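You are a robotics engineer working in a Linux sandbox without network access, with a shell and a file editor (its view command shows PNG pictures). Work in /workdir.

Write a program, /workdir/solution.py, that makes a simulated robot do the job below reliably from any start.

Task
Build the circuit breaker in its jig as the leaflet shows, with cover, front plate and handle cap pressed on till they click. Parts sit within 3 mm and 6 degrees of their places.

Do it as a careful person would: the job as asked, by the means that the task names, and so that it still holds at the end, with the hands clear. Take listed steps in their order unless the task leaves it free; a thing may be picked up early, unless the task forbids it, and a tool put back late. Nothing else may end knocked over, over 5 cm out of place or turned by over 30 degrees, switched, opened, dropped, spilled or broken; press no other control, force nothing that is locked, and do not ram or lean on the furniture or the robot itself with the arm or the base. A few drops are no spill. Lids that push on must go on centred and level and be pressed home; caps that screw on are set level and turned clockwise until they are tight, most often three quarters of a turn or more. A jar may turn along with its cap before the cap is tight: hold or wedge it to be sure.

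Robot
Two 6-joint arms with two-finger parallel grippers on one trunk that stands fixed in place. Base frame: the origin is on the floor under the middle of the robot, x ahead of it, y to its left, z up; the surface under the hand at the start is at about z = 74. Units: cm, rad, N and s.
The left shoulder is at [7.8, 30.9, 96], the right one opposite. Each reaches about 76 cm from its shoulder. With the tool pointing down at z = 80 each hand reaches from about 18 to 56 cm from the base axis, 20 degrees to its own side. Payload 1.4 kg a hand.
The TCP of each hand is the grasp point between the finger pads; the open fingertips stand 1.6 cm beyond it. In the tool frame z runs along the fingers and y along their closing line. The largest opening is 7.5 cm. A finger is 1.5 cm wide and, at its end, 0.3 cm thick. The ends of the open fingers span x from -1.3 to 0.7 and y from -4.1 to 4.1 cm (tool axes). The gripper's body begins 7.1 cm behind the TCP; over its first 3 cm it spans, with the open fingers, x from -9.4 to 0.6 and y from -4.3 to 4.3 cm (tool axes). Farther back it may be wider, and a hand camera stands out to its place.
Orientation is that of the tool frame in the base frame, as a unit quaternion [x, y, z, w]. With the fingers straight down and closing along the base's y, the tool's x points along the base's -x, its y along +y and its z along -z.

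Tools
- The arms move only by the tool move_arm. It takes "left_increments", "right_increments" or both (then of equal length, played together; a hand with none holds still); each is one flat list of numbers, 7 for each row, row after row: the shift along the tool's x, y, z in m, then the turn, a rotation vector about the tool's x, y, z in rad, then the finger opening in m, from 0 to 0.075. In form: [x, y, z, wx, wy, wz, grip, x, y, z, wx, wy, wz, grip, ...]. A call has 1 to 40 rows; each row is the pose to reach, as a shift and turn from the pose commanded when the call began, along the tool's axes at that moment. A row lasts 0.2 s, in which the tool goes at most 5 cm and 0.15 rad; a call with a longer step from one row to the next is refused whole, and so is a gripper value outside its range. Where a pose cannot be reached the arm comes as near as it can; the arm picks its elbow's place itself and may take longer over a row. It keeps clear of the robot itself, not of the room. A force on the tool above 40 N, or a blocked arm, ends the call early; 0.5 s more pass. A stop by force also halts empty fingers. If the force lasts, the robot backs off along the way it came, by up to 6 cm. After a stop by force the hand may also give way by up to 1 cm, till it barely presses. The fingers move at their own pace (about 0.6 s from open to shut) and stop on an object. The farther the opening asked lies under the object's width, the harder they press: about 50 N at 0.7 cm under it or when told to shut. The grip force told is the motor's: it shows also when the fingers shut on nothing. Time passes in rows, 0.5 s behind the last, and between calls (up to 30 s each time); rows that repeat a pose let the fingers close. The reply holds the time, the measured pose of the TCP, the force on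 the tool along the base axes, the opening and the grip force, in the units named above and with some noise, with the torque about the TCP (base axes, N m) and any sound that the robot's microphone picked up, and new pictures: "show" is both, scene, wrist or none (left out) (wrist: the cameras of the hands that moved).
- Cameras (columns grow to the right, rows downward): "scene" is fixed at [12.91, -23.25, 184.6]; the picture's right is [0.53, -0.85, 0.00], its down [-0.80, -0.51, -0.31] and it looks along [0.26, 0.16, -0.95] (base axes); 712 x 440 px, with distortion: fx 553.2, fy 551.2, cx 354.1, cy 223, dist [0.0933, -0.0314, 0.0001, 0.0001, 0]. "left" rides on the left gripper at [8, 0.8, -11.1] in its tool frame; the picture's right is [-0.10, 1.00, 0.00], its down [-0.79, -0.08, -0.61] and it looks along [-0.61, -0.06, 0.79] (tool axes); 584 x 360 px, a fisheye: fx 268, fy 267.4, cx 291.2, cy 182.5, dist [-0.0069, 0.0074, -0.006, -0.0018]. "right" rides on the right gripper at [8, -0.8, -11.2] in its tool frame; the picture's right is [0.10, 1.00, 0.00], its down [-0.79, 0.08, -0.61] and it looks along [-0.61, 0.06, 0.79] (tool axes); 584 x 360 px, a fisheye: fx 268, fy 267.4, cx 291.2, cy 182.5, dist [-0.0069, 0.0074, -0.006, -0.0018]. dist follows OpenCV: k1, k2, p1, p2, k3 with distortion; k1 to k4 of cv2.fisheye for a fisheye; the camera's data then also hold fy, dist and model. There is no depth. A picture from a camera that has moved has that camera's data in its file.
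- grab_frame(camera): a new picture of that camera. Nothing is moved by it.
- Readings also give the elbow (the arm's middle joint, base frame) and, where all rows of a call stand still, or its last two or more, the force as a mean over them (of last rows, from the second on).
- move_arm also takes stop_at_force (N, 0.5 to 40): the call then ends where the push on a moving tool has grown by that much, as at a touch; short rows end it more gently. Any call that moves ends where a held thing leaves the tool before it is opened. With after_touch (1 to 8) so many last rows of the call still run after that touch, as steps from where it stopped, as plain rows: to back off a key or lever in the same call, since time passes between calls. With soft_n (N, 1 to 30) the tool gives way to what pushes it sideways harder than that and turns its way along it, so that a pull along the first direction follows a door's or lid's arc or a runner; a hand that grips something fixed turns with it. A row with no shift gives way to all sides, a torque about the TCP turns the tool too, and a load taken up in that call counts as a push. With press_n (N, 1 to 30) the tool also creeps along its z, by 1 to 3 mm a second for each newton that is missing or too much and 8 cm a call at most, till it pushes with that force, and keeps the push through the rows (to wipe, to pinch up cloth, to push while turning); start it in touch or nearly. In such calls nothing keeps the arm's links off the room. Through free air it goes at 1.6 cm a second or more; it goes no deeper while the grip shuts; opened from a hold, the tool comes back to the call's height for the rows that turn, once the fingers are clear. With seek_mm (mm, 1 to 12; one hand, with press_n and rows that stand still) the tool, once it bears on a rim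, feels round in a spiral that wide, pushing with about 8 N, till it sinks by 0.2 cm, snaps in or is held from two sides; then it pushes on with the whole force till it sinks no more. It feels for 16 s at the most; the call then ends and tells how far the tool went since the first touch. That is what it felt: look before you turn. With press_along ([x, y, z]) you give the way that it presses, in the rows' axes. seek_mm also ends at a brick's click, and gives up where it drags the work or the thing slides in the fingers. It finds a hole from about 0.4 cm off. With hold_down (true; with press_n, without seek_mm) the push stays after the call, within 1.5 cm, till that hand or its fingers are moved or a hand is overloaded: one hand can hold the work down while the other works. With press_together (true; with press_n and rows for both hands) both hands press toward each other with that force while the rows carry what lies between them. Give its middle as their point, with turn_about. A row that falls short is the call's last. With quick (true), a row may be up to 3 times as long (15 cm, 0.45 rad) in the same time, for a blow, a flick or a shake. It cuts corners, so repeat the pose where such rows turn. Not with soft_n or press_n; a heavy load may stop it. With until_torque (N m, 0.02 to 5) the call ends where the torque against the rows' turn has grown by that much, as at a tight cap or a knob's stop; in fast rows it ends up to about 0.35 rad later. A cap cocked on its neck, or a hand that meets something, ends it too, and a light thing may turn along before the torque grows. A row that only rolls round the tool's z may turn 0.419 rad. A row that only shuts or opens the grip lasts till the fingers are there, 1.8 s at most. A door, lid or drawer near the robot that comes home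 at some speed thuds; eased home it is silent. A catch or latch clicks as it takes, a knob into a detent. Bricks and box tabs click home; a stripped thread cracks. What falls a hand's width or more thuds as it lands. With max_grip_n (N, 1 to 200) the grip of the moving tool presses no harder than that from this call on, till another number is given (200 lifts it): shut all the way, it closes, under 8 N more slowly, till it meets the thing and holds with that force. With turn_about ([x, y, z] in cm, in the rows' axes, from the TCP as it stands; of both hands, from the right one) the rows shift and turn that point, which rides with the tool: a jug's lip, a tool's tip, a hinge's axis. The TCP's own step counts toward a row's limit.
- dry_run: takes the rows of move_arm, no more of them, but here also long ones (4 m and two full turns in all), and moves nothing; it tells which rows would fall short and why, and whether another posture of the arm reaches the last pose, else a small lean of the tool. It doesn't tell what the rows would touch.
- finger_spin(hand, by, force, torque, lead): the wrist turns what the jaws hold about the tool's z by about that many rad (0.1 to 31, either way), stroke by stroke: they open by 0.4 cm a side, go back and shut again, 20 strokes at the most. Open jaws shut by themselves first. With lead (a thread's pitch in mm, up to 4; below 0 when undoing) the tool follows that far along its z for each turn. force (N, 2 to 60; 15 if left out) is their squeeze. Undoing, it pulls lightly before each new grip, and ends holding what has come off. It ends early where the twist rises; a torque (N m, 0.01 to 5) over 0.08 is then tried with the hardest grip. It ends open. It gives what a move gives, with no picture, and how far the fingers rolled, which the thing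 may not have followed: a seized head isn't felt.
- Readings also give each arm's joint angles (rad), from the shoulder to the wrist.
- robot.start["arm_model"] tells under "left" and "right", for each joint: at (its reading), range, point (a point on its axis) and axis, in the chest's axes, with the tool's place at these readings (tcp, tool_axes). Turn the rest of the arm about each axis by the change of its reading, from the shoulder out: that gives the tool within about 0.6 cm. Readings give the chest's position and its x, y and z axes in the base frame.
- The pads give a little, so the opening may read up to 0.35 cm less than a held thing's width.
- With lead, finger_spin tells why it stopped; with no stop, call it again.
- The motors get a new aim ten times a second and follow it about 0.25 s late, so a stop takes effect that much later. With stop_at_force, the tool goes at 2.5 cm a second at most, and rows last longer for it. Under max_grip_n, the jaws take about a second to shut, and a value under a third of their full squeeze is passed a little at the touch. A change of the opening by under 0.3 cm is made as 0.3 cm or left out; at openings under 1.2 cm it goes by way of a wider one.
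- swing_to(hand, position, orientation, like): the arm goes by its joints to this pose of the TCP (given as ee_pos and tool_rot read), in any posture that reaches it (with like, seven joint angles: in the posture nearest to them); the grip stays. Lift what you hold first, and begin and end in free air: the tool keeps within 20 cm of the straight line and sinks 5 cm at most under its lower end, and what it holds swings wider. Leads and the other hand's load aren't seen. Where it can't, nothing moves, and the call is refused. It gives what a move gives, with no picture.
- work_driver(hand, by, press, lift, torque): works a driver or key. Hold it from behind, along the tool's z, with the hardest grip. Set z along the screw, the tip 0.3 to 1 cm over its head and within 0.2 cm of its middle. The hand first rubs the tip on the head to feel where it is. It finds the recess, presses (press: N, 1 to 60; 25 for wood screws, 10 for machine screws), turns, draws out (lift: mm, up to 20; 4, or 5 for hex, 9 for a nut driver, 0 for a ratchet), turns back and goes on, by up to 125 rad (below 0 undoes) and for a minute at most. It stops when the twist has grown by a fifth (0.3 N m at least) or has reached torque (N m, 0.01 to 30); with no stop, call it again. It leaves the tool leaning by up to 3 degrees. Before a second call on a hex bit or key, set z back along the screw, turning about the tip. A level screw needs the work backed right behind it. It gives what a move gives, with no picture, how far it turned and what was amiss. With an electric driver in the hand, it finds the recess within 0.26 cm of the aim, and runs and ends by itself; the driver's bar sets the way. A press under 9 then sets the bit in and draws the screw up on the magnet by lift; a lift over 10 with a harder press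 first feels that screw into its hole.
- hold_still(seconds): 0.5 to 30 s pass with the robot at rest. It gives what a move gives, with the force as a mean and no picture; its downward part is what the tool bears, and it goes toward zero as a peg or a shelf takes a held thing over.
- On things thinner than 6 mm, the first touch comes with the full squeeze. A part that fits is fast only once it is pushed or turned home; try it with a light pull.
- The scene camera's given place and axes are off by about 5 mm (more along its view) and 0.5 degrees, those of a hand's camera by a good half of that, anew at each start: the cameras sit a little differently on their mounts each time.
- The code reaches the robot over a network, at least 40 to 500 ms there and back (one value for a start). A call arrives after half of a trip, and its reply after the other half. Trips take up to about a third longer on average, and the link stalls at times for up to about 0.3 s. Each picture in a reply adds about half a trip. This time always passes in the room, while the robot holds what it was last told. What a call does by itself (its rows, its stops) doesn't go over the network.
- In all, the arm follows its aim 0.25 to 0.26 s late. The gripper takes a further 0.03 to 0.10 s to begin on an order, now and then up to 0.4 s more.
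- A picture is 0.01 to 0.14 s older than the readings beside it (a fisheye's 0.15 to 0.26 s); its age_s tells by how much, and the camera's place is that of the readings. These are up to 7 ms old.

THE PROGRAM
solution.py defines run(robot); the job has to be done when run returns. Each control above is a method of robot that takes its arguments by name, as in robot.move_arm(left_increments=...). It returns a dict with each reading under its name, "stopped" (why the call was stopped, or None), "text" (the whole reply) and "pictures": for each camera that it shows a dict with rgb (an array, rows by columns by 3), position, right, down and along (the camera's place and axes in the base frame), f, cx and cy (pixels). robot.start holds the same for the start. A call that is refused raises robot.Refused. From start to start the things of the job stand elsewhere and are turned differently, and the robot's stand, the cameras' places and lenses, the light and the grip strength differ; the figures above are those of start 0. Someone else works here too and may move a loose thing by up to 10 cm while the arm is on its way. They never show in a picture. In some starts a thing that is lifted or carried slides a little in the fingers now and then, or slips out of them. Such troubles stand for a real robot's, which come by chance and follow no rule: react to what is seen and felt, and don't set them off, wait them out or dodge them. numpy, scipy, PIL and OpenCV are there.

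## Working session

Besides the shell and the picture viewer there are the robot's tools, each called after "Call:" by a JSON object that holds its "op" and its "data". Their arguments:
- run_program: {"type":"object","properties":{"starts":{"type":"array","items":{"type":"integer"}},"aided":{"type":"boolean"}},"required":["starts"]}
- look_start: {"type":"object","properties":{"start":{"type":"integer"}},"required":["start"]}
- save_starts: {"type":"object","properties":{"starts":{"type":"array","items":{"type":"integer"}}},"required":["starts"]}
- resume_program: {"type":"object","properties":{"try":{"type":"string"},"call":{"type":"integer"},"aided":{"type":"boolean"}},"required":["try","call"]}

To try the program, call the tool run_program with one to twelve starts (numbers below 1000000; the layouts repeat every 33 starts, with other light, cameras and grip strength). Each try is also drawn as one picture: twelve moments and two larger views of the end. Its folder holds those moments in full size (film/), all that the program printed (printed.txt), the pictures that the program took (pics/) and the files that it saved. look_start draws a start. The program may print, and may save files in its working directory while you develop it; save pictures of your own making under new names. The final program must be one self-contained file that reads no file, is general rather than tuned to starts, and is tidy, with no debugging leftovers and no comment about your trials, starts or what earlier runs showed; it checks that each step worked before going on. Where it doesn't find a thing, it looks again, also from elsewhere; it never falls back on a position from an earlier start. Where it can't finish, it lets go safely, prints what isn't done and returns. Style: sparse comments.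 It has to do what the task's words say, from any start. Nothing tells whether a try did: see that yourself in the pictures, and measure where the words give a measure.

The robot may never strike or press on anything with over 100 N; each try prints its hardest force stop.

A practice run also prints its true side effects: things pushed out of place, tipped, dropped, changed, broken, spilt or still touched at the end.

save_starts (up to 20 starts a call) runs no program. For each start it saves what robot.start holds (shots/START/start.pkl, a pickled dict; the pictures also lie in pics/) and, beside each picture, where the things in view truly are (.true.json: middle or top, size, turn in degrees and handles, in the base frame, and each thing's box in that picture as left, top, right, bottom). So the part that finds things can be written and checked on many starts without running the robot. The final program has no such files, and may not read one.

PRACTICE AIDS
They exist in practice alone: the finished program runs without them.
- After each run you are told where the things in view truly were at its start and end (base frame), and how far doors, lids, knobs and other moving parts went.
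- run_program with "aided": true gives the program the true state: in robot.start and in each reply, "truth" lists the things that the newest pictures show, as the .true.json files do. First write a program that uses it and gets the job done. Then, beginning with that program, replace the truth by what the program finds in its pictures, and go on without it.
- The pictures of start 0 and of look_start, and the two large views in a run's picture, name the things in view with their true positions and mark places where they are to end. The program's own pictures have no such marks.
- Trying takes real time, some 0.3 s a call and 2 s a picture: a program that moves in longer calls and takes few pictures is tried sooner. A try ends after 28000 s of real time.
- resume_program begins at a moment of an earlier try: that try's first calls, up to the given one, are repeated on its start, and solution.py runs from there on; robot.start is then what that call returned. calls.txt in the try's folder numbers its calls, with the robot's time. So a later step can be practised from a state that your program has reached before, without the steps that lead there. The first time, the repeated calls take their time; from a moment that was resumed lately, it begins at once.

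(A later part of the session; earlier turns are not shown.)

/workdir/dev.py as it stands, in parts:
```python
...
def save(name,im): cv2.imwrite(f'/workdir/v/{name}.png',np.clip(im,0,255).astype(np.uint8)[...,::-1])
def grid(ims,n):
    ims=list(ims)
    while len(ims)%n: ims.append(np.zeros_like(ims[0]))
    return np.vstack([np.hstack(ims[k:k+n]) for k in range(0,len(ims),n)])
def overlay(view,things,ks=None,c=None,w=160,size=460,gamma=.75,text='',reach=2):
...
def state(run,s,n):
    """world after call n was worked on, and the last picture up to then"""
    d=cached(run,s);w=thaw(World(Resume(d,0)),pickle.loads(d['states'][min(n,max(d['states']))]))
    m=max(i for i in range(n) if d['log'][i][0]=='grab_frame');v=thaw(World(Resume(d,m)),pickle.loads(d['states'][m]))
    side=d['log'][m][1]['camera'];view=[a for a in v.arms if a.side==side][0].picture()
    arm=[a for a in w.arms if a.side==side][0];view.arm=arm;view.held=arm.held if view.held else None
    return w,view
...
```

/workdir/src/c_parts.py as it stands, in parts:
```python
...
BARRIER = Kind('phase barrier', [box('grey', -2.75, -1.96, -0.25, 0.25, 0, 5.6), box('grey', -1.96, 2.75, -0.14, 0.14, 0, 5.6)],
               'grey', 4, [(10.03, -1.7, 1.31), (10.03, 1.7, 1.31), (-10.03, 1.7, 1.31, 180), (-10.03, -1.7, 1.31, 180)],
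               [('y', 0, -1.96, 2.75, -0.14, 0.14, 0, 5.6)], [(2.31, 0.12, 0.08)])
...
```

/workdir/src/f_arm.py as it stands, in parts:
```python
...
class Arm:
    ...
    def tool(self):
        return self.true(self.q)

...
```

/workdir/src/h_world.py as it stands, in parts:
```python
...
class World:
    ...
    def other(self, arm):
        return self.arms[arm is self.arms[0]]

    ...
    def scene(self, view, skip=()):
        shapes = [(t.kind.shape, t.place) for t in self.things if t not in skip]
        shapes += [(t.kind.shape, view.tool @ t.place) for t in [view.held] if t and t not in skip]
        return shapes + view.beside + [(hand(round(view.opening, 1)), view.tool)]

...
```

Call:
{"op": "run_program", "data": {"starts": [13,2,5,9]}}

```text
start 13: the program ran to its end; ended at 896 s after 448 calls; force stops 0; side effects: none; picture: runs/018_start13/film.png
truly, at the start (base frame, cm): fixed contact middle [41.9, 28.5, 75.7], turned -78.0 degrees; splitter pack middle [56.9, 18.7, 76.0], turned -30.0 degrees; trip unit middle [68.2, 7.6, 76.2], turned -166.0 degrees; fixed contact middle [38.4, 5.5, 75.7], turned -25.0 degrees; splitter pack middle [42.1, -2.8, 76.0], turned -107.0 degrees; trip unit middle [68.4, -19.0, 76.2], turned 102.0 degrees; fixed contact middle [60.4, 10.0, 75.7], turned -131.0 degrees; splitter pack middle [78.7, 18.0, 76.0], turned -42.0 degrees; trip unit middle [38.5, -22.4, 76.2], turned 4.0 degrees; contact crossbar middle [44.0, 19.4, 75.3], turned 5.0 degrees; toggle mechanism middle [42.0, 37.2, 77.8], turned 28.0 degrees; alarm switch middle [40.0, -11.2, 75.1], turned 126.0 degrees; shunt release middle [47.1, -48.0, 75.1], turned 76.0 degrees; phase barrier middle [51.1, 29.0, 77.3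], turned 0.0 degrees; phase barrier middle [53.7, 29.0, 77.3], turned 0.0 degrees; phase barrier middle [56.3, 29.0, 77.3], turned 0.0 degrees
truly, at the end (base frame, cm): fixed contact middle [41.9, 28.5, 75.7], turned -78.0 degrees; splitter pack middle [56.9, 18.7, 76.0], turned -30.0 degrees; trip unit middle [68.2, 7.6, 76.2], turned -166.0 degrees; fixed contact middle [38.4, 5.5, 75.7], turned -25.0 degrees; splitter pack middle [42.3, -3.1, 76.0], turned -104.0 degrees; trip unit middle [68.4, -19.0, 76.2], turned 102.0 degrees; fixed contact middle [60.4, 10.0, 75.7], turned -131.0 degrees; splitter pack middle [78.7, 18.0, 76.0], turned -42.0 degrees; trip unit middle [38.5, -22.4, 76.2], turned 4.0 degrees; contact crossbar middle [44.0, 19.4, 75.3], turned 5.0 degrees; toggle mechanism middle [42.0, 37.2, 77.8], turned 28.0 degrees; alarm switch middle [40.0, -11.2, 75.1], turned 126.0 degrees; shunt release middle [47.1, -48.0, 75.1], turned 76.0 degrees; phase barrier middle [65.1, -6.8, 78.0], turned -90.0 degrees; phase barrier middle [65.1, -3.3, 78.0], turned -90.0 degrees; phase barrier middle [43.2, 10.3, 75.0], turned 81.0 degrees
72 TROUBLE the phase barrier is not where it was
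163 TROUBLE the phase barrier does not go in
209 TROUBLE the phase barrier does not go in
255 TROUBLE the phase barrier does not go in
301 TROUBLE the phase barrier does not go in
347 TROUBLE the phase barrier does not go in
393 TROUBLE the phase barrier does not go in
439 TROUBLE the phase barrier does not go in
Stopped: the phase barrier does not go in. Not fitted: phase barrier, phase barrier.
calls 448 pictures 164 real 1195 cpu 97

start 2: the program ran to its end; ended at 407 s after 149 calls; force stops 0; side effects: mccb barrier1 is still touched; picture: runs/018_start2/film.png
truly, at the start (base frame, cm): fixed contact middle [37.1, 32.1, 75.7], turned -166.0 degrees; splitter pack middle [58.7, 8.8, 76.0], turned 22.0 degrees; trip unit middle [67.8, 7.9, 76.2], turned -31.0 degrees; fixed contact middle [52.0, 3.0, 75.7], turned -28.0 degrees; splitter pack middle [40.5, 14.6, 76.0], turned -52.0 degrees; trip unit middle [62.9, -21.1, 76.2], turned 67.0 degrees; fixed contact middle [60.3, 34.2, 75.7], turned -162.0 degrees; splitter pack middle [34.5, 18.3, 76.0], turned -133.0 degrees; trip unit middle [60.0, -36.4, 76.2], turned 176.0 degrees; contact crossbar middle [38.9, 2.6, 75.3], turned -115.0 degrees; toggle mechanism middle [60.4, 17.6, 77.8], turned -171.0 degrees; alarm switch middle [66.0, -13.4, 75.1], turned 92.0 degrees; shunt release middle [52.7, -27.6, 75.1], turned 91.0 degrees; phase barrier middle [46.1, 24.0, 77.3], turned 0.0 degrees; phase barrier middle [48.7, 24.0, 77.3], turned 0.0 degrees; phase barrier middle [51.3, 24.0, 77.3], turned 0.0 degrees
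truly, at the end (base frame, cm): fixed contact middle [37.1, 32.1, 75.7], turned -166.0 degrees; splitter pack middle [58.7, 8.8, 76.0], turned 22.0 degrees; trip unit middle [67.8, 7.9, 76.2], turned -31.0 degrees; fixed contact middle [52.0, 3.0, 75.7], turned -28.0 degrees; splitter pack middle [40.5, 14.6, 76.0], turned -52.0 degrees; trip unit middle [62.9, -21.1, 76.2], turned 67.0 degrees; fixed contact middle [60.3, 34.2, 75.7], turned -162.0 degrees; splitter pack middle [34.5, 18.3, 76.0], turned -133.0 degrees; trip unit middle [60.0, -36.4, 76.2], turned 176.0 degrees; contact crossbar middle [38.9, 2.6, 75.3], turned -115.0 degrees; toggle mechanism middle [60.4, 17.6, 77.8], turned -171.0 degrees; alarm switch middle [66.0, -13.4, 75.1], turned 92.0 degrees; shunt release middle [52.7, -27.6, 75.1], turned 91.0 degrees; phase barrier middle [60.2, -10.6, 79.5], turned -86.0 degrees; phase barrier middle [40.4, -6.7, 78.6], turned -54.0 degrees; phase barrier middle [51.3, 24.0, 77.3], turned 0.0 degrees
96 TROUBLE the phase barrier sits badly in the fingers
103 TROUBLE the phase barrier sits badly in the fingers
109 TROUBLE the phase barrier sits badly in the fingers
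116 TROUBLE the phase barrier sits badly in the fingers
123 TROUBLE the phase barrier sits badly in the fingers
129 TROUBLE the phase barrier sits badly in the fingers
136 TROUBLE the phase barrier sits badly in the fingers
Stopped: the phase barrier sits badly in the fingers. Not fitted: phase barrier, phase barrier, phase barrier.
While clearing away: the right hand does not get where it should
While clearing away: the right hand does not get where it should
While clearing away: the right hand does not get where it should
While clearing away: the right hand does not get where it should
calls 149 pictures 42 real 568 cpu 59

start 5: the program ran to its end; ended at 417 s after 177 calls; force stops 0; side effects: none; picture: runs/018_start5/film.png
truly, at the start (base frame, cm): fixed contact middle [55.6, 3.2, 75.7], turned 94.0 degrees; splitter pack middle [25.0, 1.9, 76.0], turned 19.0 degrees; trip unit middle [58.6, -49.0, 76.2], turned -96.0 degrees; fixed contact middle [57.5, 13.9, 75.7], turned -93.0 degrees; splitter pack middle [46.6, 7.1, 76.0], turned -41.0 degrees; trip unit middle [26.3, -22.9, 76.2], turned -112.0 degrees; fixed contact middle [54.4, -9.2, 75.7], turned 9.0 degrees; splitter pack middle [51.6, 23.9, 76.0], turned 168.0 degrees; trip unit middle [55.2, -22.5, 76.2], turned 63.0 degrees; contact crossbar middle [32.7, -4.1, 75.3], turned 81.0 degrees; toggle mechanism middle [27.8, 20.3, 77.8], turned 0.0 degrees; alarm switch middle [52.2, -32.8, 75.1], turned 55.0 degrees; shunt release middle [51.3, -43.7, 75.1], turned 25.0 degrees; phase barrier middle [36.1, 14.0, 77.3], turned 0.0 degrees; phase barrier middle [38.7, 14.0, 77.3], turned 0.0 degrees; phase barrier middle [41.3, 14.0, 77.3], turned 0.0 degrees
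truly, at the end (base frame, cm): fixed contact middle [55.6, 3.2, 75.7], turned 94.0 degrees; splitter pack middle [25.0, 1.9, 76.0], turned 19.0 degrees; trip unit middle [58.6, -49.0, 76.2], turned -96.0 degrees; fixed contact middle [57.5, 13.9, 75.7], turned -93.0 degrees; splitter pack middle [46.6, 7.1, 76.0], turned -41.0 degrees; trip unit middle [26.3, -22.9, 76.2], turned -112.0 degrees; fixed contact middle [54.4, -9.2, 75.7], turned 9.0 degrees; splitter pack middle [51.6, 23.9, 76.0], turned 168.0 degrees; trip unit middle [55.2, -22.5, 76.2], turned 64.0 degrees; contact crossbar middle [32.7, -4.1, 75.3], turned 81.0 degrees; toggle mechanism middle [27.8, 20.3, 77.8], turned 0.0 degrees; alarm switch middle [52.2, -32.8, 75.1], turned 55.0 degrees; shunt release middle [51.3, -43.7, 75.1], turned 25.0 degrees; phase barrier middle [50.1, -21.7, 78.0], turned -89.0 degrees; phase barrier middle [50.1, -18.4, 78.0], turned -90.0 degrees; phase barrier middle [41.3, 14.0, 77.3], turned 0.0 degrees
109 TROUBLE the phase barrier sits badly in the fingers
115 TROUBLE the phase barrier sits badly in the fingers
121 TROUBLE the phase barrier sits badly in the fingers
127 TROUBLE the phase barrier sits badly in the fingers
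143 TROUBLE the right hand does not get where it should
146 TROUBLE the left hand does not get where it should
168 TROUBLE the right hand does not get where it should
Stopped: the right hand does not get where it should. Not fitted: phase barrier, phase barrier.
calls 177 pictures 59 real 515 cpu 49

start 9: the program ran to its end; ended at 596 s after 228 calls; force stops 1, the hardest at 40 N; side effects: none; picture: runs/018_start9/film.png
truly, at the start (base frame, cm): fixed contact middle [60.0, 4.3, 75.7], turned -130.0 degrees; splitter pack middle [43.2, 19.6, 76.0], turned -28.0 degrees; trip unit middle [44.6, -36.3, 76.2], turned -19.0 degrees; fixed contact middle [38.5, 12.0, 75.7], turned 17.0 degrees; splitter pack middle [31.1, -7.5, 76.0], turned -151.0 degrees; trip unit middle [53.4, -33.5, 76.2], turned -119.0 degrees; fixed contact middle [59.4, 34.5, 75.7], turned 61.0 degrees; splitter pack middle [37.0, 38.2, 76.0], turned -136.0 degrees; trip unit middle [53.7, -19.3, 76.2], turned 87.0 degrees; contact crossbar middle [28.9, 7.5, 75.3], turned 92.0 degrees; toggle mechanism middle [51.4, 9.2, 77.8], turned -13.0 degrees; alarm switch middle [52.8, -27.0, 75.1], turned 35.0 degrees; shunt release middle [64.7, -35.2, 75.1], turned 145.0 degrees; phase barrier middle [41.1, 29.0, 77.3], turned 0.0 degrees; phase barrier middle [43.7, 29.0, 77.3], turned 0.0 degrees; phase barrier middle [46.3, 29.0, 77.3], turned 0.0 degrees
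truly, at the end (base frame, cm): fixed contact middle [60.0, 4.3, 75.7], turned -130.0 degrees; splitter pack middle [43.2, 19.6, 76.0], turned -28.0 degrees; trip unit middle [44.6, -36.3, 76.2], turned -19.0 degrees; fixed contact middle [38.5, 12.0, 75.7], turned 17.0 degrees; splitter pack middle [30.9, -7.5, 76.0], turned -149.0 degrees; trip unit middle [53.4, -33.5, 76.2], turned -119.0 degrees; fixed contact middle [59.4, 34.5, 75.7], turned 61.0 degrees; splitter pack middle [37.0, 38.2, 76.0], turned -136.0 degrees; trip unit middle [53.7, -19.3, 76.2], turned 87.0 degrees; contact crossbar middle [28.9, 7.5, 75.3], turned 92.0 degrees; toggle mechanism middle [51.4, 9.2, 77.8], turned -13.0 degrees; alarm switch middle [52.8, -27.0, 75.1], turned 35.0 degrees; shunt release middle [64.7, -35.2, 75.1], turned 145.0 degrees; phase barrier middle [51.6, 23.6, 76.8], turned 0.0 degrees; phase barrier middle [34.9, -6.7, 78.0], turned 90.0 degrees; phase barrier middle [55.0, -6.7, 78.0], turned -90.0 degrees
118 TROUBLE the phase barrier is not where it was
127 TROUBLE the phase barrier is not where it was
185 TROUBLE the phase barrier does not go in
202 TROUBLE it cannot be taken hold of where it lies
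209 TROUBLE it cannot be taken hold of where it lies
215 TROUBLE it cannot be taken hold of where it lies
221 TROUBLE it cannot be taken hold of where it lies
227 TROUBLE it cannot be taken hold of where it lies
227 TROUBLE it cannot be taken hold of where it lies
227 TROUBLE it cannot be taken hold of where it lies
Stopped: it cannot be taken hold of where it lies. Not fitted: phase barrier.
calls 228 pictures 86 real 789 cpu 140
```

```bash
cd /workdir; for s in 13 2; do echo == $s; cut -c1-150 runs/018_start$s/say.txt | head -130; done
```

```text
== 13
34 MARK phase barrier 0
34 phase barrier [10.03 -1.7   1.31] phas [51. 28.] Ly40/40>[38.  7.]=8.4 then phas [51. 28.] Ry45/45=0.0
36    rehearsed [ 0.06 -0.06  0.12]
37    sight 0.76+0.68 [ 0.1  -0.34  0.19] 0.2
38    at [0.05 0.15 0.21] [ 0.05  0.09 -0.01] [0.  0.5 0.7]
39    grip 0.16 of 0.28
40    held 0.83 [ 0.07 -0.01 -0.08] [ 0.04 -0.    0.03] bias 0.10
45    rehearsed [ 0.04 -0.01  0.02]
46    at [ 0.05 -0.06  0.01] [ 0.12  0.13 -0.1 ] [-0.6 -0.2  1.3]
47    grip 0.41 of 0.28
48    held 0.44 [-0.02 -0.04  0.05] [ 0.01 -0.01 -0.07] bias -0.22
54    rehearsed [-0.08  0.09  0.11]
55    jig 0.77 669 [ 0.47 -0.34 -0.1 ] [-0.32 -0.15 -0.43]
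57    jig 0.77 632 [-0.15 -0.31 -0.16] [ 0.27  0.14 -0.24]
57    side 0.58 0.58 86 [ 0.27 -0.   -0.02] [-0.    0.66  0.  ]
58    peck [0.37 0.05 2.04] [ 0.33 -0.82  0.07] 1.41 [-1.2  0.3  2.1] False
58    aim [-0. -0.] through 0.00 drop 0.00
59    jig 0.70 640 [ 0.54 -0.35 -0.2 ] [-0.11 -0.07 -0.4 ]
60    jig 0.75 636 [-0.14 -0.31 -0.15] [ 0.24  0.14 -0.24]
60    side 0.82 0.82 77 [-0.04 -0.   -0.02] [-0.   0.4  0. ]
61    peck [0.28 0.11 2.09] [ 0.38 -0.72 -0.02] 1.41 [-0.8  0.5  3.4] False
61    aim [ 0.04 -0.  ] through 0.00 drop 0.00
62    peck [0.69 0.44 2.47] [ 0.83 -1.99  0.14] 1.41 [1.7 0.8 3.8] False
62    aim [ 0.08 -0.  ] through 0.00 drop 0.00
63    peck [-0.17  0.02  1.7 ] [ 0.28 -0.31  0.2 ] 1.41 [1.2 1.3 1.2] False
64    peck [ 0.02  0.09 -0.  ] [ 0.5  -0.59  0.28] -0.90 [-1.9  0.2  5.1] False
64    aim [ 0.04 -0.  ] through 0.99 drop 0.00
64    end [ 0.57 -0.25 -0.15]
68    jig 0.74 631 [-0.1  -0.3  -0.17] [ 0.22  0.16 -0.14]
68    sits 0.80 [-0.09 -0.    0.02] [-2.44  1.48  2.74] by size -0.05
68 MARK phase barrier 0
68 phase barrier [10.03  1.7   1.31] phas [54. 28.] Ly45/45>[30. -7.]=9.2 then phas [54. 28.] Ry45/45=0.0
71    rehearsed [0.19 0.05 0.11]
72    sight 0.14+0.76 [-0.06  0.05 -0.07] 0.2
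72 TROUBLE the phase barrier is not where it was
72 MARK phase barrier 1
78    still there? contact crossbar [44.09 18.54 75.25] 1.84
78    still there? splitter pack [56.99 17.67 75.97] 1.92
78    still there? fixed contact [42.16 27.73 75.66] 1.50
78    still there? toggle mechanism [42.42 36.42 77.72] 1.35
78    looked again; missing []
78 phase barrier [10.03  1.7   1.31] phas [54. 28.] Ly40/40>[38.  7.]=9.6 then phas [54. 28.] Ry45/45=0.0
80    rehearsed [-0.04  0.13  0.05]
81    sight 0.67+0.72 [ 0.02 -0.26  0.21] 0.2
82    at [0.03 0.05 0.05] [ 0.07  0.25 -0.22] [-1.2  0.6  1.1]
83    grip 0.16 of 0.28
84    held 0.76 [ 0.12 -0.01 -0.05] [ 0.03  0.   -0.03] bias 0.13
89    rehearsed [-0.2  -0.17 -0.06]
90    at [0.02 0.13 0.04] [ 0.19  0.05 -0.21] [0.7 0.9 1.9]
91    grip 0.41 of 0.28
92    held 0.74 [-0.18 -0.06  0.22] [ 0.   -0.03 -0.1 ] bias -0.10
98    rehearsed [-0.08  0.16  0.11]
99    jig 0.74 637 [ 0.34 -0.31 -0.12] [ 0.05  0.01 -0.34]
101    jig 0.66 744 [-0.08 -0.24 -0.11] [ 0.23 -0.02 -0.05]
101    side 0.64 0.44 52 [-0.09 -0.    0.41] [-0.    0.35 -0.  ]
102    peck [-0.01  0.01  1.48] [ 0.2  -0.14  0.07] 1.41 [0.3 1.1 0.2] False
103    peck [0.06 0.05 0.33] [ 0.11 -0.27  0.28] -0.90 [-2.9  1.   7. ] False
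103    aim [-0. -0.] through 0.95 drop 0.00
103    end [ 0.4  -0.26  0.22]
107    jig 0.65 740 [-0.08 -0.27 -0.12] [ 0.2   0.   -0.16]
107    sits 0.79 [-0.18  0.33  0.07] [-0.85  2.21  0.65] by size -0.12
110    jig 0.72 599 [ 0.43 -0.24  0.05] [-0.   -0.22 -0.19]
110    sits 0.64 [-0.01  0.04  0.02] [ 0.48  1.94 -0.12] by size -0.05
110 MARK phase barrier 0
110 phase barrier [-10.03   1.7    1.31] phas [57. 28.] Ly20/20=2.0
113    rehearsed [-0.01 -0.05 -0.38]
114    sight 0.26+0.76 [0.09 0.11 0.14] 0.1
115    at [-0.17  0.16 -0.37] [-0.27 -0.03  0.16] [0.3 0.  0.5]
116    at [-0.06 -0.04 -0.13] [-0.17  0.07  0.23] [1.1 1.1 0.6]
117    grip 0.16 of 0.28
118    held 0.58 [ 0.05 -0.01 -0.01] [-0.03  0.01  0.07] bias 0.01
120    rehearsed [-0.18  0.04  0.07]
121    jig 0.79 995 [ 0.05  0.05 -0.12] [-0.44 -0.01 -0.1 ]
123    jig 0.70 927 [-0.12 -0.12 -0.1 ] [-0.1   0.1   0.06]
123    side 0.57 0.57 57 [-0.19  0.   -0.12] [ 0.   0.4 -0. ]
124    peck [-0.1  -0.22  3.42] [ 0.3   0.02 -0.12] 1.41 [0.7 1.6 0.8] False
124    aim [-0. -0.] through 0.00 drop 0.00
125    jig 0.79 985 [ 0.09  0.07 -0.08] [-0.42 -0.06 -0.03]
126    jig 0.73 918 [-0.13 -0.12 -0.14] [-0.05  0.14 -0.02]
126    side 0.62 0.62 56 [-0.03  0.    0.13] [ 0.   -0.39 -0.  ]
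127    peck [-0.13 -0.14  2.83] [-0.35 -0.22  0.19] 1.41 [-1.4  1.3  1.1] False
127    aim [-0. -0.] through 0.00 drop 0.00
128    peck [-0.17 -0.14  2.83] [-0.35 -0.22  0.19] 1.41 [-0.9  1.3  3. ] False
128    aim [ 0.04 -0.  ] through 0.00 drop 0.00
129    peck [-0.61 -0.09  2.83] [-0.35 -0.22  0.19] 1.41 [-0.2  1.9  3.4] False
129    aim [ 0.48 -0.04] through 0.00 drop 0.00
130    jig 0.76 973 [ 0.06  0.06 -0.12] [-0.44 -0.1  -0.09]
131    jig 0.72 919 [-0.14 -0.16 -0.18] [ 0.08  0.28 -0.2 ]
131    side 0.48 0.48 54 [-0.02  0.    0.  ] [-0.   -0.48  0.  ]
132    peck [-0.33 -0.28  2.91] [-0.38 -0.67 -0.02] 1.41 [ 4.4 -4.2  2.1] False
132    aim [ 0.48 -0.04] through 0.00 drop 0.00
133    peck [-0.33 -0.24  2.91] [-0.38 -0.67 -0.02] 1.41 [ 3.9 -4.2  2.1] False
133    aim [ 0.48 -0.08] through 0.00 drop 0.00
134    peck [-0.32 -0.24  2.91] [-0.38 -0.67 -0.02] 1.41 [ 3.8 -3.8  2. ] False
134    aim [ 0.48 -0.08] through 0.00 drop 0.00
135    jig 0.79 940 [-0.01  0.01 -0.07] [-0.38 -0.04  0.03]
136    jig 0.73 932 [-0.11 -0.19 -0.18] [-0.03  0.31 -0.21]
136    side 0.54 0.55 54 [-0.   -0.   -0.05] [-0.    1.34  0.  ]
137    peck [ 0.04 -0.35  2.97] [-0.05 -0.62 -0.02] 1.41 [-0.2  0.9 -0.2] False
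137    aim [ 0.48 -0.08] through 0.00 drop 0.00
138    peck [ 0.05 -0.2   3.47] [ 0.06 -0.74 -0.04] 1.41 [-1.1  1.7  0.3] False
138    aim [ 0.48 -0.12] through 0.00 drop 0.00
139    peck [-0.15 -0.28  3.29] [ 0.06 -0.28 -0.04] 1.41 [1.2 0.3 0.8] False
139    aim [ 0.48 -0.12] through 0.00 drop 0.00
140    jig 0.79 943 [ 0.06  0.06 -0.09] [-0.42 -0.09 -0.06]
141    jig 0.72 933 [-0.11 -0.15 -0.17] [-0.1   0.25 -0.06]
141    side 0.63 0.63 55 [ 0.01 -0.    0.07] [-0.   -1.02 -0.  ]
142    peck [-0.02 -0.48  2.91] [-0.65 -0.92 -0.12] 1.41 [ 2.9 -2.5  0.1] False
142    aim [ 0.48 -0.12] through 0.00 drop 0.00
143    peck [-0.02 -0.49  2.91] [-0.65 -0.92 -0.12] 1.41 [ 2.7 -2.8  0.8] False
143    aim [ 0.48 -0.12] through 0.00 drop 0.00
144    peck [-0.02 -0.49  2.91] [-0.65 -0.92 -0.12] 1.41 [ 3.8 -3.4 -0.1] False
144    aim [ 0.48 -0.12] through 0.00 drop 0.00
145    jig 0.78 894 [ 0.04  0.06 -0.05] [-0.4   0.02 -0.08]
146    jig 0.71 928 [-0.13 -0.15 -0.13] [-0.13  0.23 -0.15]
146    side 0.55 0.55 54 [ 0.03  0.   -0.08] [-0.    0.53  0.  ]
147    peck [ 0.02 -0.49  2.81] [-0.66 -0.44 -0.11] 1.41 [ 2.9 -2.8  0.4] False
147    aim [ 0.48 -0.12] through 0.00 drop 0.00
148    peck [ 0.03 -0.49  2.81] [-0.66 -0.44 -0.11] 1.41 [ 2.7 -3.5  0.3] False
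148    aim [ 0.48 -0.12] through 0.00 drop 0.00
149    peck [ 0.03 -0.49  2.81] [-0.66 -0.44 -0.11] 1.41 [ 3.8 -2.3  0.6] False
149    aim [ 0.48 -0.12] through 0.00 drop 0.00
150    jig 0.77 894 [ 0.05  0.06 -0.04] [-0.35  0.04 -0.08]
151    jig 0.71 923 [-0.15 -0.16 -0.15] [-0.05  0.23 -0.19]
151    side 0.52 0.52 54 [0.01 0.   0.04] [-0.   -0.53  0.  ]
152    peck [ 0.05 -0.49  2.84] [-0.68 -1.01 -0.09] 1.41 [ 3.  -2.6 -0.1] False
152    aim [ 0.48 -0.12] through 0.00 drop 0.00
153    peck [ 0.65 -0.57  2.84] [-0.68 -1.01 -0.09] 1.41 [ 3.8 -3.  -0.1] False
153    aim [-0.12 -0.04] through 0.00 drop 0.00
154    peck [ 0.65 -0.57  2.84] [-0.68 -1.01 -0.09] 1.41 [ 3.4 -3.7  0.8] False
== 2
34 MARK phase barrier 0
34 phase barrier [10.03 -1.7   1.31] phas [45. 25.] Ly45/45>[38.  7.]=8.2 then phas [45. 25.] Ry40/40=0.0
36    rehearsed [ 0.15 -0.09  0.14]
37    sight 0.65+0.72 [ 0.19 -0.32  0.16] 0.1
38    at [0.03 0.25 0.15] [-0.51  0.33 -0.46] [-1.4  0.3  1. ]
39    at [ 0.03 -0.1  -0.05] [0.2  0.17 0.36] [-0.2  0.3  1.7]
40    grip 0.17 of 0.28
41    held 0.84 [ 0.07  0.02 -0.02] [ 0.01 -0.01  0.01] bias 0.04
46    rehearsed [ 0.09 -0.21 -0.28]
47    at [-0.24  0.04 -0.21] [0.18 0.25 0.35] [0.2 0.1 1.6]
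48    at [-0.13 -0.02 -0.1 ] [0.31 0.13 0.21] [0.2 0.4 1.2]
49    grip 0.41 of 0.28
50    held 0.44 [-0.22 -0.01  0.12] [ 0.02 -0.   -0.06] bias 0.31
56    rehearsed [-0.04  0.06 -0.09]
57    jig 0.78 665 [ 0.04 -0.24 -0.05] [-0.35  0.01 -0.3 ]
59    jig 0.71 410 [ 0.04 -0.36 -0.12] [ 0.26  0.11 -0.29]
59    side 0.48 0.29 46 [ 0.02  0.   -0.29] [ 0.   -0.13  0.  ]
60    peck [0.05 0.01 1.86] [ 0.08 -0.25 -0.17] 1.41 [-1.2  0.1  3.2] False
61    peck [ 0.06  0.02 -0.04] [ 0.08 -0.26 -0.17] -0.90 [-1.7 -0.3  5.6] False
61    aim [-0. -0.] through 0.99 drop 0.00
61    end [ 0.1  -0.22 -0.1 ]
65    jig 0.74 365 [ 0.12 -0.26 -0.1 ] [ 0.29  0.06 -0.  ]
65    sits 0.46 [-0.04  0.46  0.03] [-0.16  1.79  0.56] by size -0.08
68    jig 0.73 663 [ 0.07 -0.23 -0.08] [-0.52 -0.   -0.32]
68    sits 0.46 [-0.04  0.03 -0.02] [0.31 2.31 0.38] by size -0.01
68 MARK phase barrier 0
68 phase barrier [10.03  1.7   1.31] phas [48. 25.] Ly45/45>[38.  7.]=8.2 then phas [48. 25.] Ry40/40=0.0
71    rehearsed [0.22 0.1  0.15]
72    sight 0.55+0.69 [ 0.23 -0.31  0.17] 0.0
73    at [-0.12  0.28  0.23] [-0.34  0.29 -0.36] [-3.8 -1.8  2.4]
74    at [ 0.1  -0.03 -0.05] [0.01 0.1  0.05] [-0.6  0.4  1.6]
75    grip 0.17 of 0.28
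76    held 0.89 [ 0.02  0.02 -0.04] [ 0.02 -0.01 -0.07] bias 0.03
81    rehearsed [ 0.14 -0.06 -0.02]
82    at [-0.1  -0.03 -0.06] [ 0.12 -0.25 -0.4 ] [0.3 0.6 1.7]
83    grip 0.41 of 0.28
84    held 0.40 [-0.11 -0.02  0.06] [ 0.03 -0.   -0.03] bias 0.19
90    rehearsed [-0.02 -0.06  0.07]
91    jig 0.71 613 [ 0.1  -0.12 -0.09] [-0.06  0.21 -0.21]
93    jig 0.73 354 [-0.28 -0.38 -0.15] [0.02 0.05 0.11]
93    side 0.54 0.51 39 [ 0.18 -0.   -0.31] [0.   1.79 0.  ]
94    peck [0.48 0.39 2.38] [ 0.56 -1.12  0.07] 1.41 [-1.4  0.5  3.2] False
94    aim [-0. -0.] through 0.00 drop 0.00
95    jig 0.72 619 [ 0.06 -0.15 -0.14] [-0.06  0.24 -0.21]
96    jig 0.73 352 [-0.29 -0.42 -0.16] [-0.01  0.07  0.07]
96    side 0.37 0.65 36 [ 1.87 -0.    2.58] [-0.    1.07  0.  ]
96 TROUBLE the phase barrier sits badly in the fingers
96 MARK phase barrier 1
96 phase barrier [10.03  1.7   1.31] phas [48. 24.] Ly45/45>[38.  7.]=8.2 then phas [38.  7.] Ry40/40=0.0
99    rehearsed [-0.07  0.36 -0.02]
100    rehearsed [-0.05  0.31  0.15]
101    jig 0.69 804 [ 0.08 -0.28 -0.09] [-0.04  0.07 -0.37]
103    jig 0.69 350 [-0.32 -0.49 -0.16] [-0.01  0.08  0.04]
103    side 0.17 0.35 43 [ 0. -0.  0.] [ 0. -0. -0.]
103 TROUBLE the phase barrier sits badly in the fingers
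103 MARK phase barrier 2
103 phase barrier [10.03  1.7   1.31] phas [48. 24.] Ly45/45>[38.  7.]=8.2 then phas [38.  7.] Ry40/40=0.0
106    rehearsed [ 0.14 -0.    1.2 ]
107    jig 0.71 747 [ 0.08 -0.24 -0.18] [ 0.    0.2  -0.18]
109    jig 0.70 366 [-0.13 -0.29 -0.14] [ 0.13  0.09 -0.02]
109    side 0.32 0.52 47 [ 1.9   0.   -0.01] [-0.    0.78  0.  ]
109 TROUBLE the phase barrier sits badly in the fingers
109 MARK phase barrier 3
109 phase barrier [10.03  1.7   1.31] phas [48. 24.] Ly45/45>[38.  7.]=8.2 then phas [38.  7.] Ry40/40=0.0
112    rehearsed [0.73 0.25 1.2 ]
113    rehearsed [0.65 0.27 1.2 ]
114    jig 0.71 756 [ 0.03 -0.19 -0.28] [ 0.22  0.44 -0.08]
116    jig 0.67 377 [-0.17 -0.32 -0.11] [ 0.11  0.09 -0.05]
116    side 0.40 0.60 48 [ 1.23 -0.   -0.35] [-0.   3.5  0. ]
116 TROUBLE the phase barrier sits badly in the fingers
116 MARK phase barrier 4
116 phase barrier [10.03  1.7   1.31] phas [48. 24.] Ly45/45>[38.  7.]=8.2 then phas [38.  7.] Ry40/40=0.0
119    rehearsed [ 0.31  0.5  -0.45]
120    rehearsed [ 0.01  0.42 -0.45]
121    jig 0.75 816 [ 0.1  -0.33 -0.12] [-0.33  0.08 -0.31]
123    jig 0.66 357 [-0.25 -0.45 -0.16] [-0.    0.07  0.1 ]
123    side 0.24 0.49 47 [2.29 0.   1.68] [-0.   -3.64  0.  ]
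123 TROUBLE the phase barrier sits badly in the fingers
123 MARK phase barrier 5
123 phase barrier [10.03  1.7   1.31] phas [48. 24.] Ly45/45>[38.  7.]=8.2 then phas [38.  7.] Ry40/40=0.0
126    rehearsed [-0.03  0.23  0.79]
127    jig 0.76 969 [ 0.06 -0.34 -0.24] [-0.12  0.27 -0.22]
129    jig 0.70 347 [-0.09 -0.2  -0.1 ] [ 0.16  0.08 -0.03]
129    side 0.33 0.53 48 [ 2.21 -0.    0.08] [-0.   -3.16  0.  ]
129 TROUBLE the phase barrier sits badly in the fingers
129 MARK phase barrier 6
129 phase barrier [10.03  1.7   1.31] phas [48. 24.] Ly45/45>[38.  7.]=8.2 then phas [38.  7.] Ry40/40=0.0
132    rehearsed [0.76 0.18 0.22]
133    rehearsed [0.49 0.2  0.21]
134    jig 0.71 1148 [-0.02 -0.32 -0.25] [-0.21  0.28 -0.16]
136    jig 0.63 365 [-0.1  -0.29 -0.08] [ 0.09  0.07 -0.04]
136    side 0.35 0.55 49 [1.45 0.   0.69] [-0.    3.17  0.  ]
136 TROUBLE the phase barrier sits badly in the fingers
```

```bash
cd /workdir && sed -i 's/view.arm=arm;view.held=arm.held if view.held else None/view.arm=arm;view.held=arm.held if view.held else None;o=w.other(arm);view.beside=[(hand(round(o.opening,1)),o.tool)]/' dev.py && cat >> dev.py <<'E'
def sidepic(run,s,n,width=150,size=460):
    w,v=state(run,s,n);a=w.other(v.arm)
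    if a.held: sh=[(BARRIER.shape,a.tool@a.held.place)]
    else: sh=[(BARRIER.shape,w.things[-1].place)];w.things.pop()
    return overlay(v,sh+w.scene(v),[0],None,width,size,text='%d:%d'%(s,n))
E
./py <<'E'
ims=[sidepic(18,s,n) for s,n in ((13,57),(13,68),(13,101),(13,107),(13,123),(13,131),(2,59),(2,93),(2,96))]
save('a',grid(ims,3))
E
```

```text
(no output)
```

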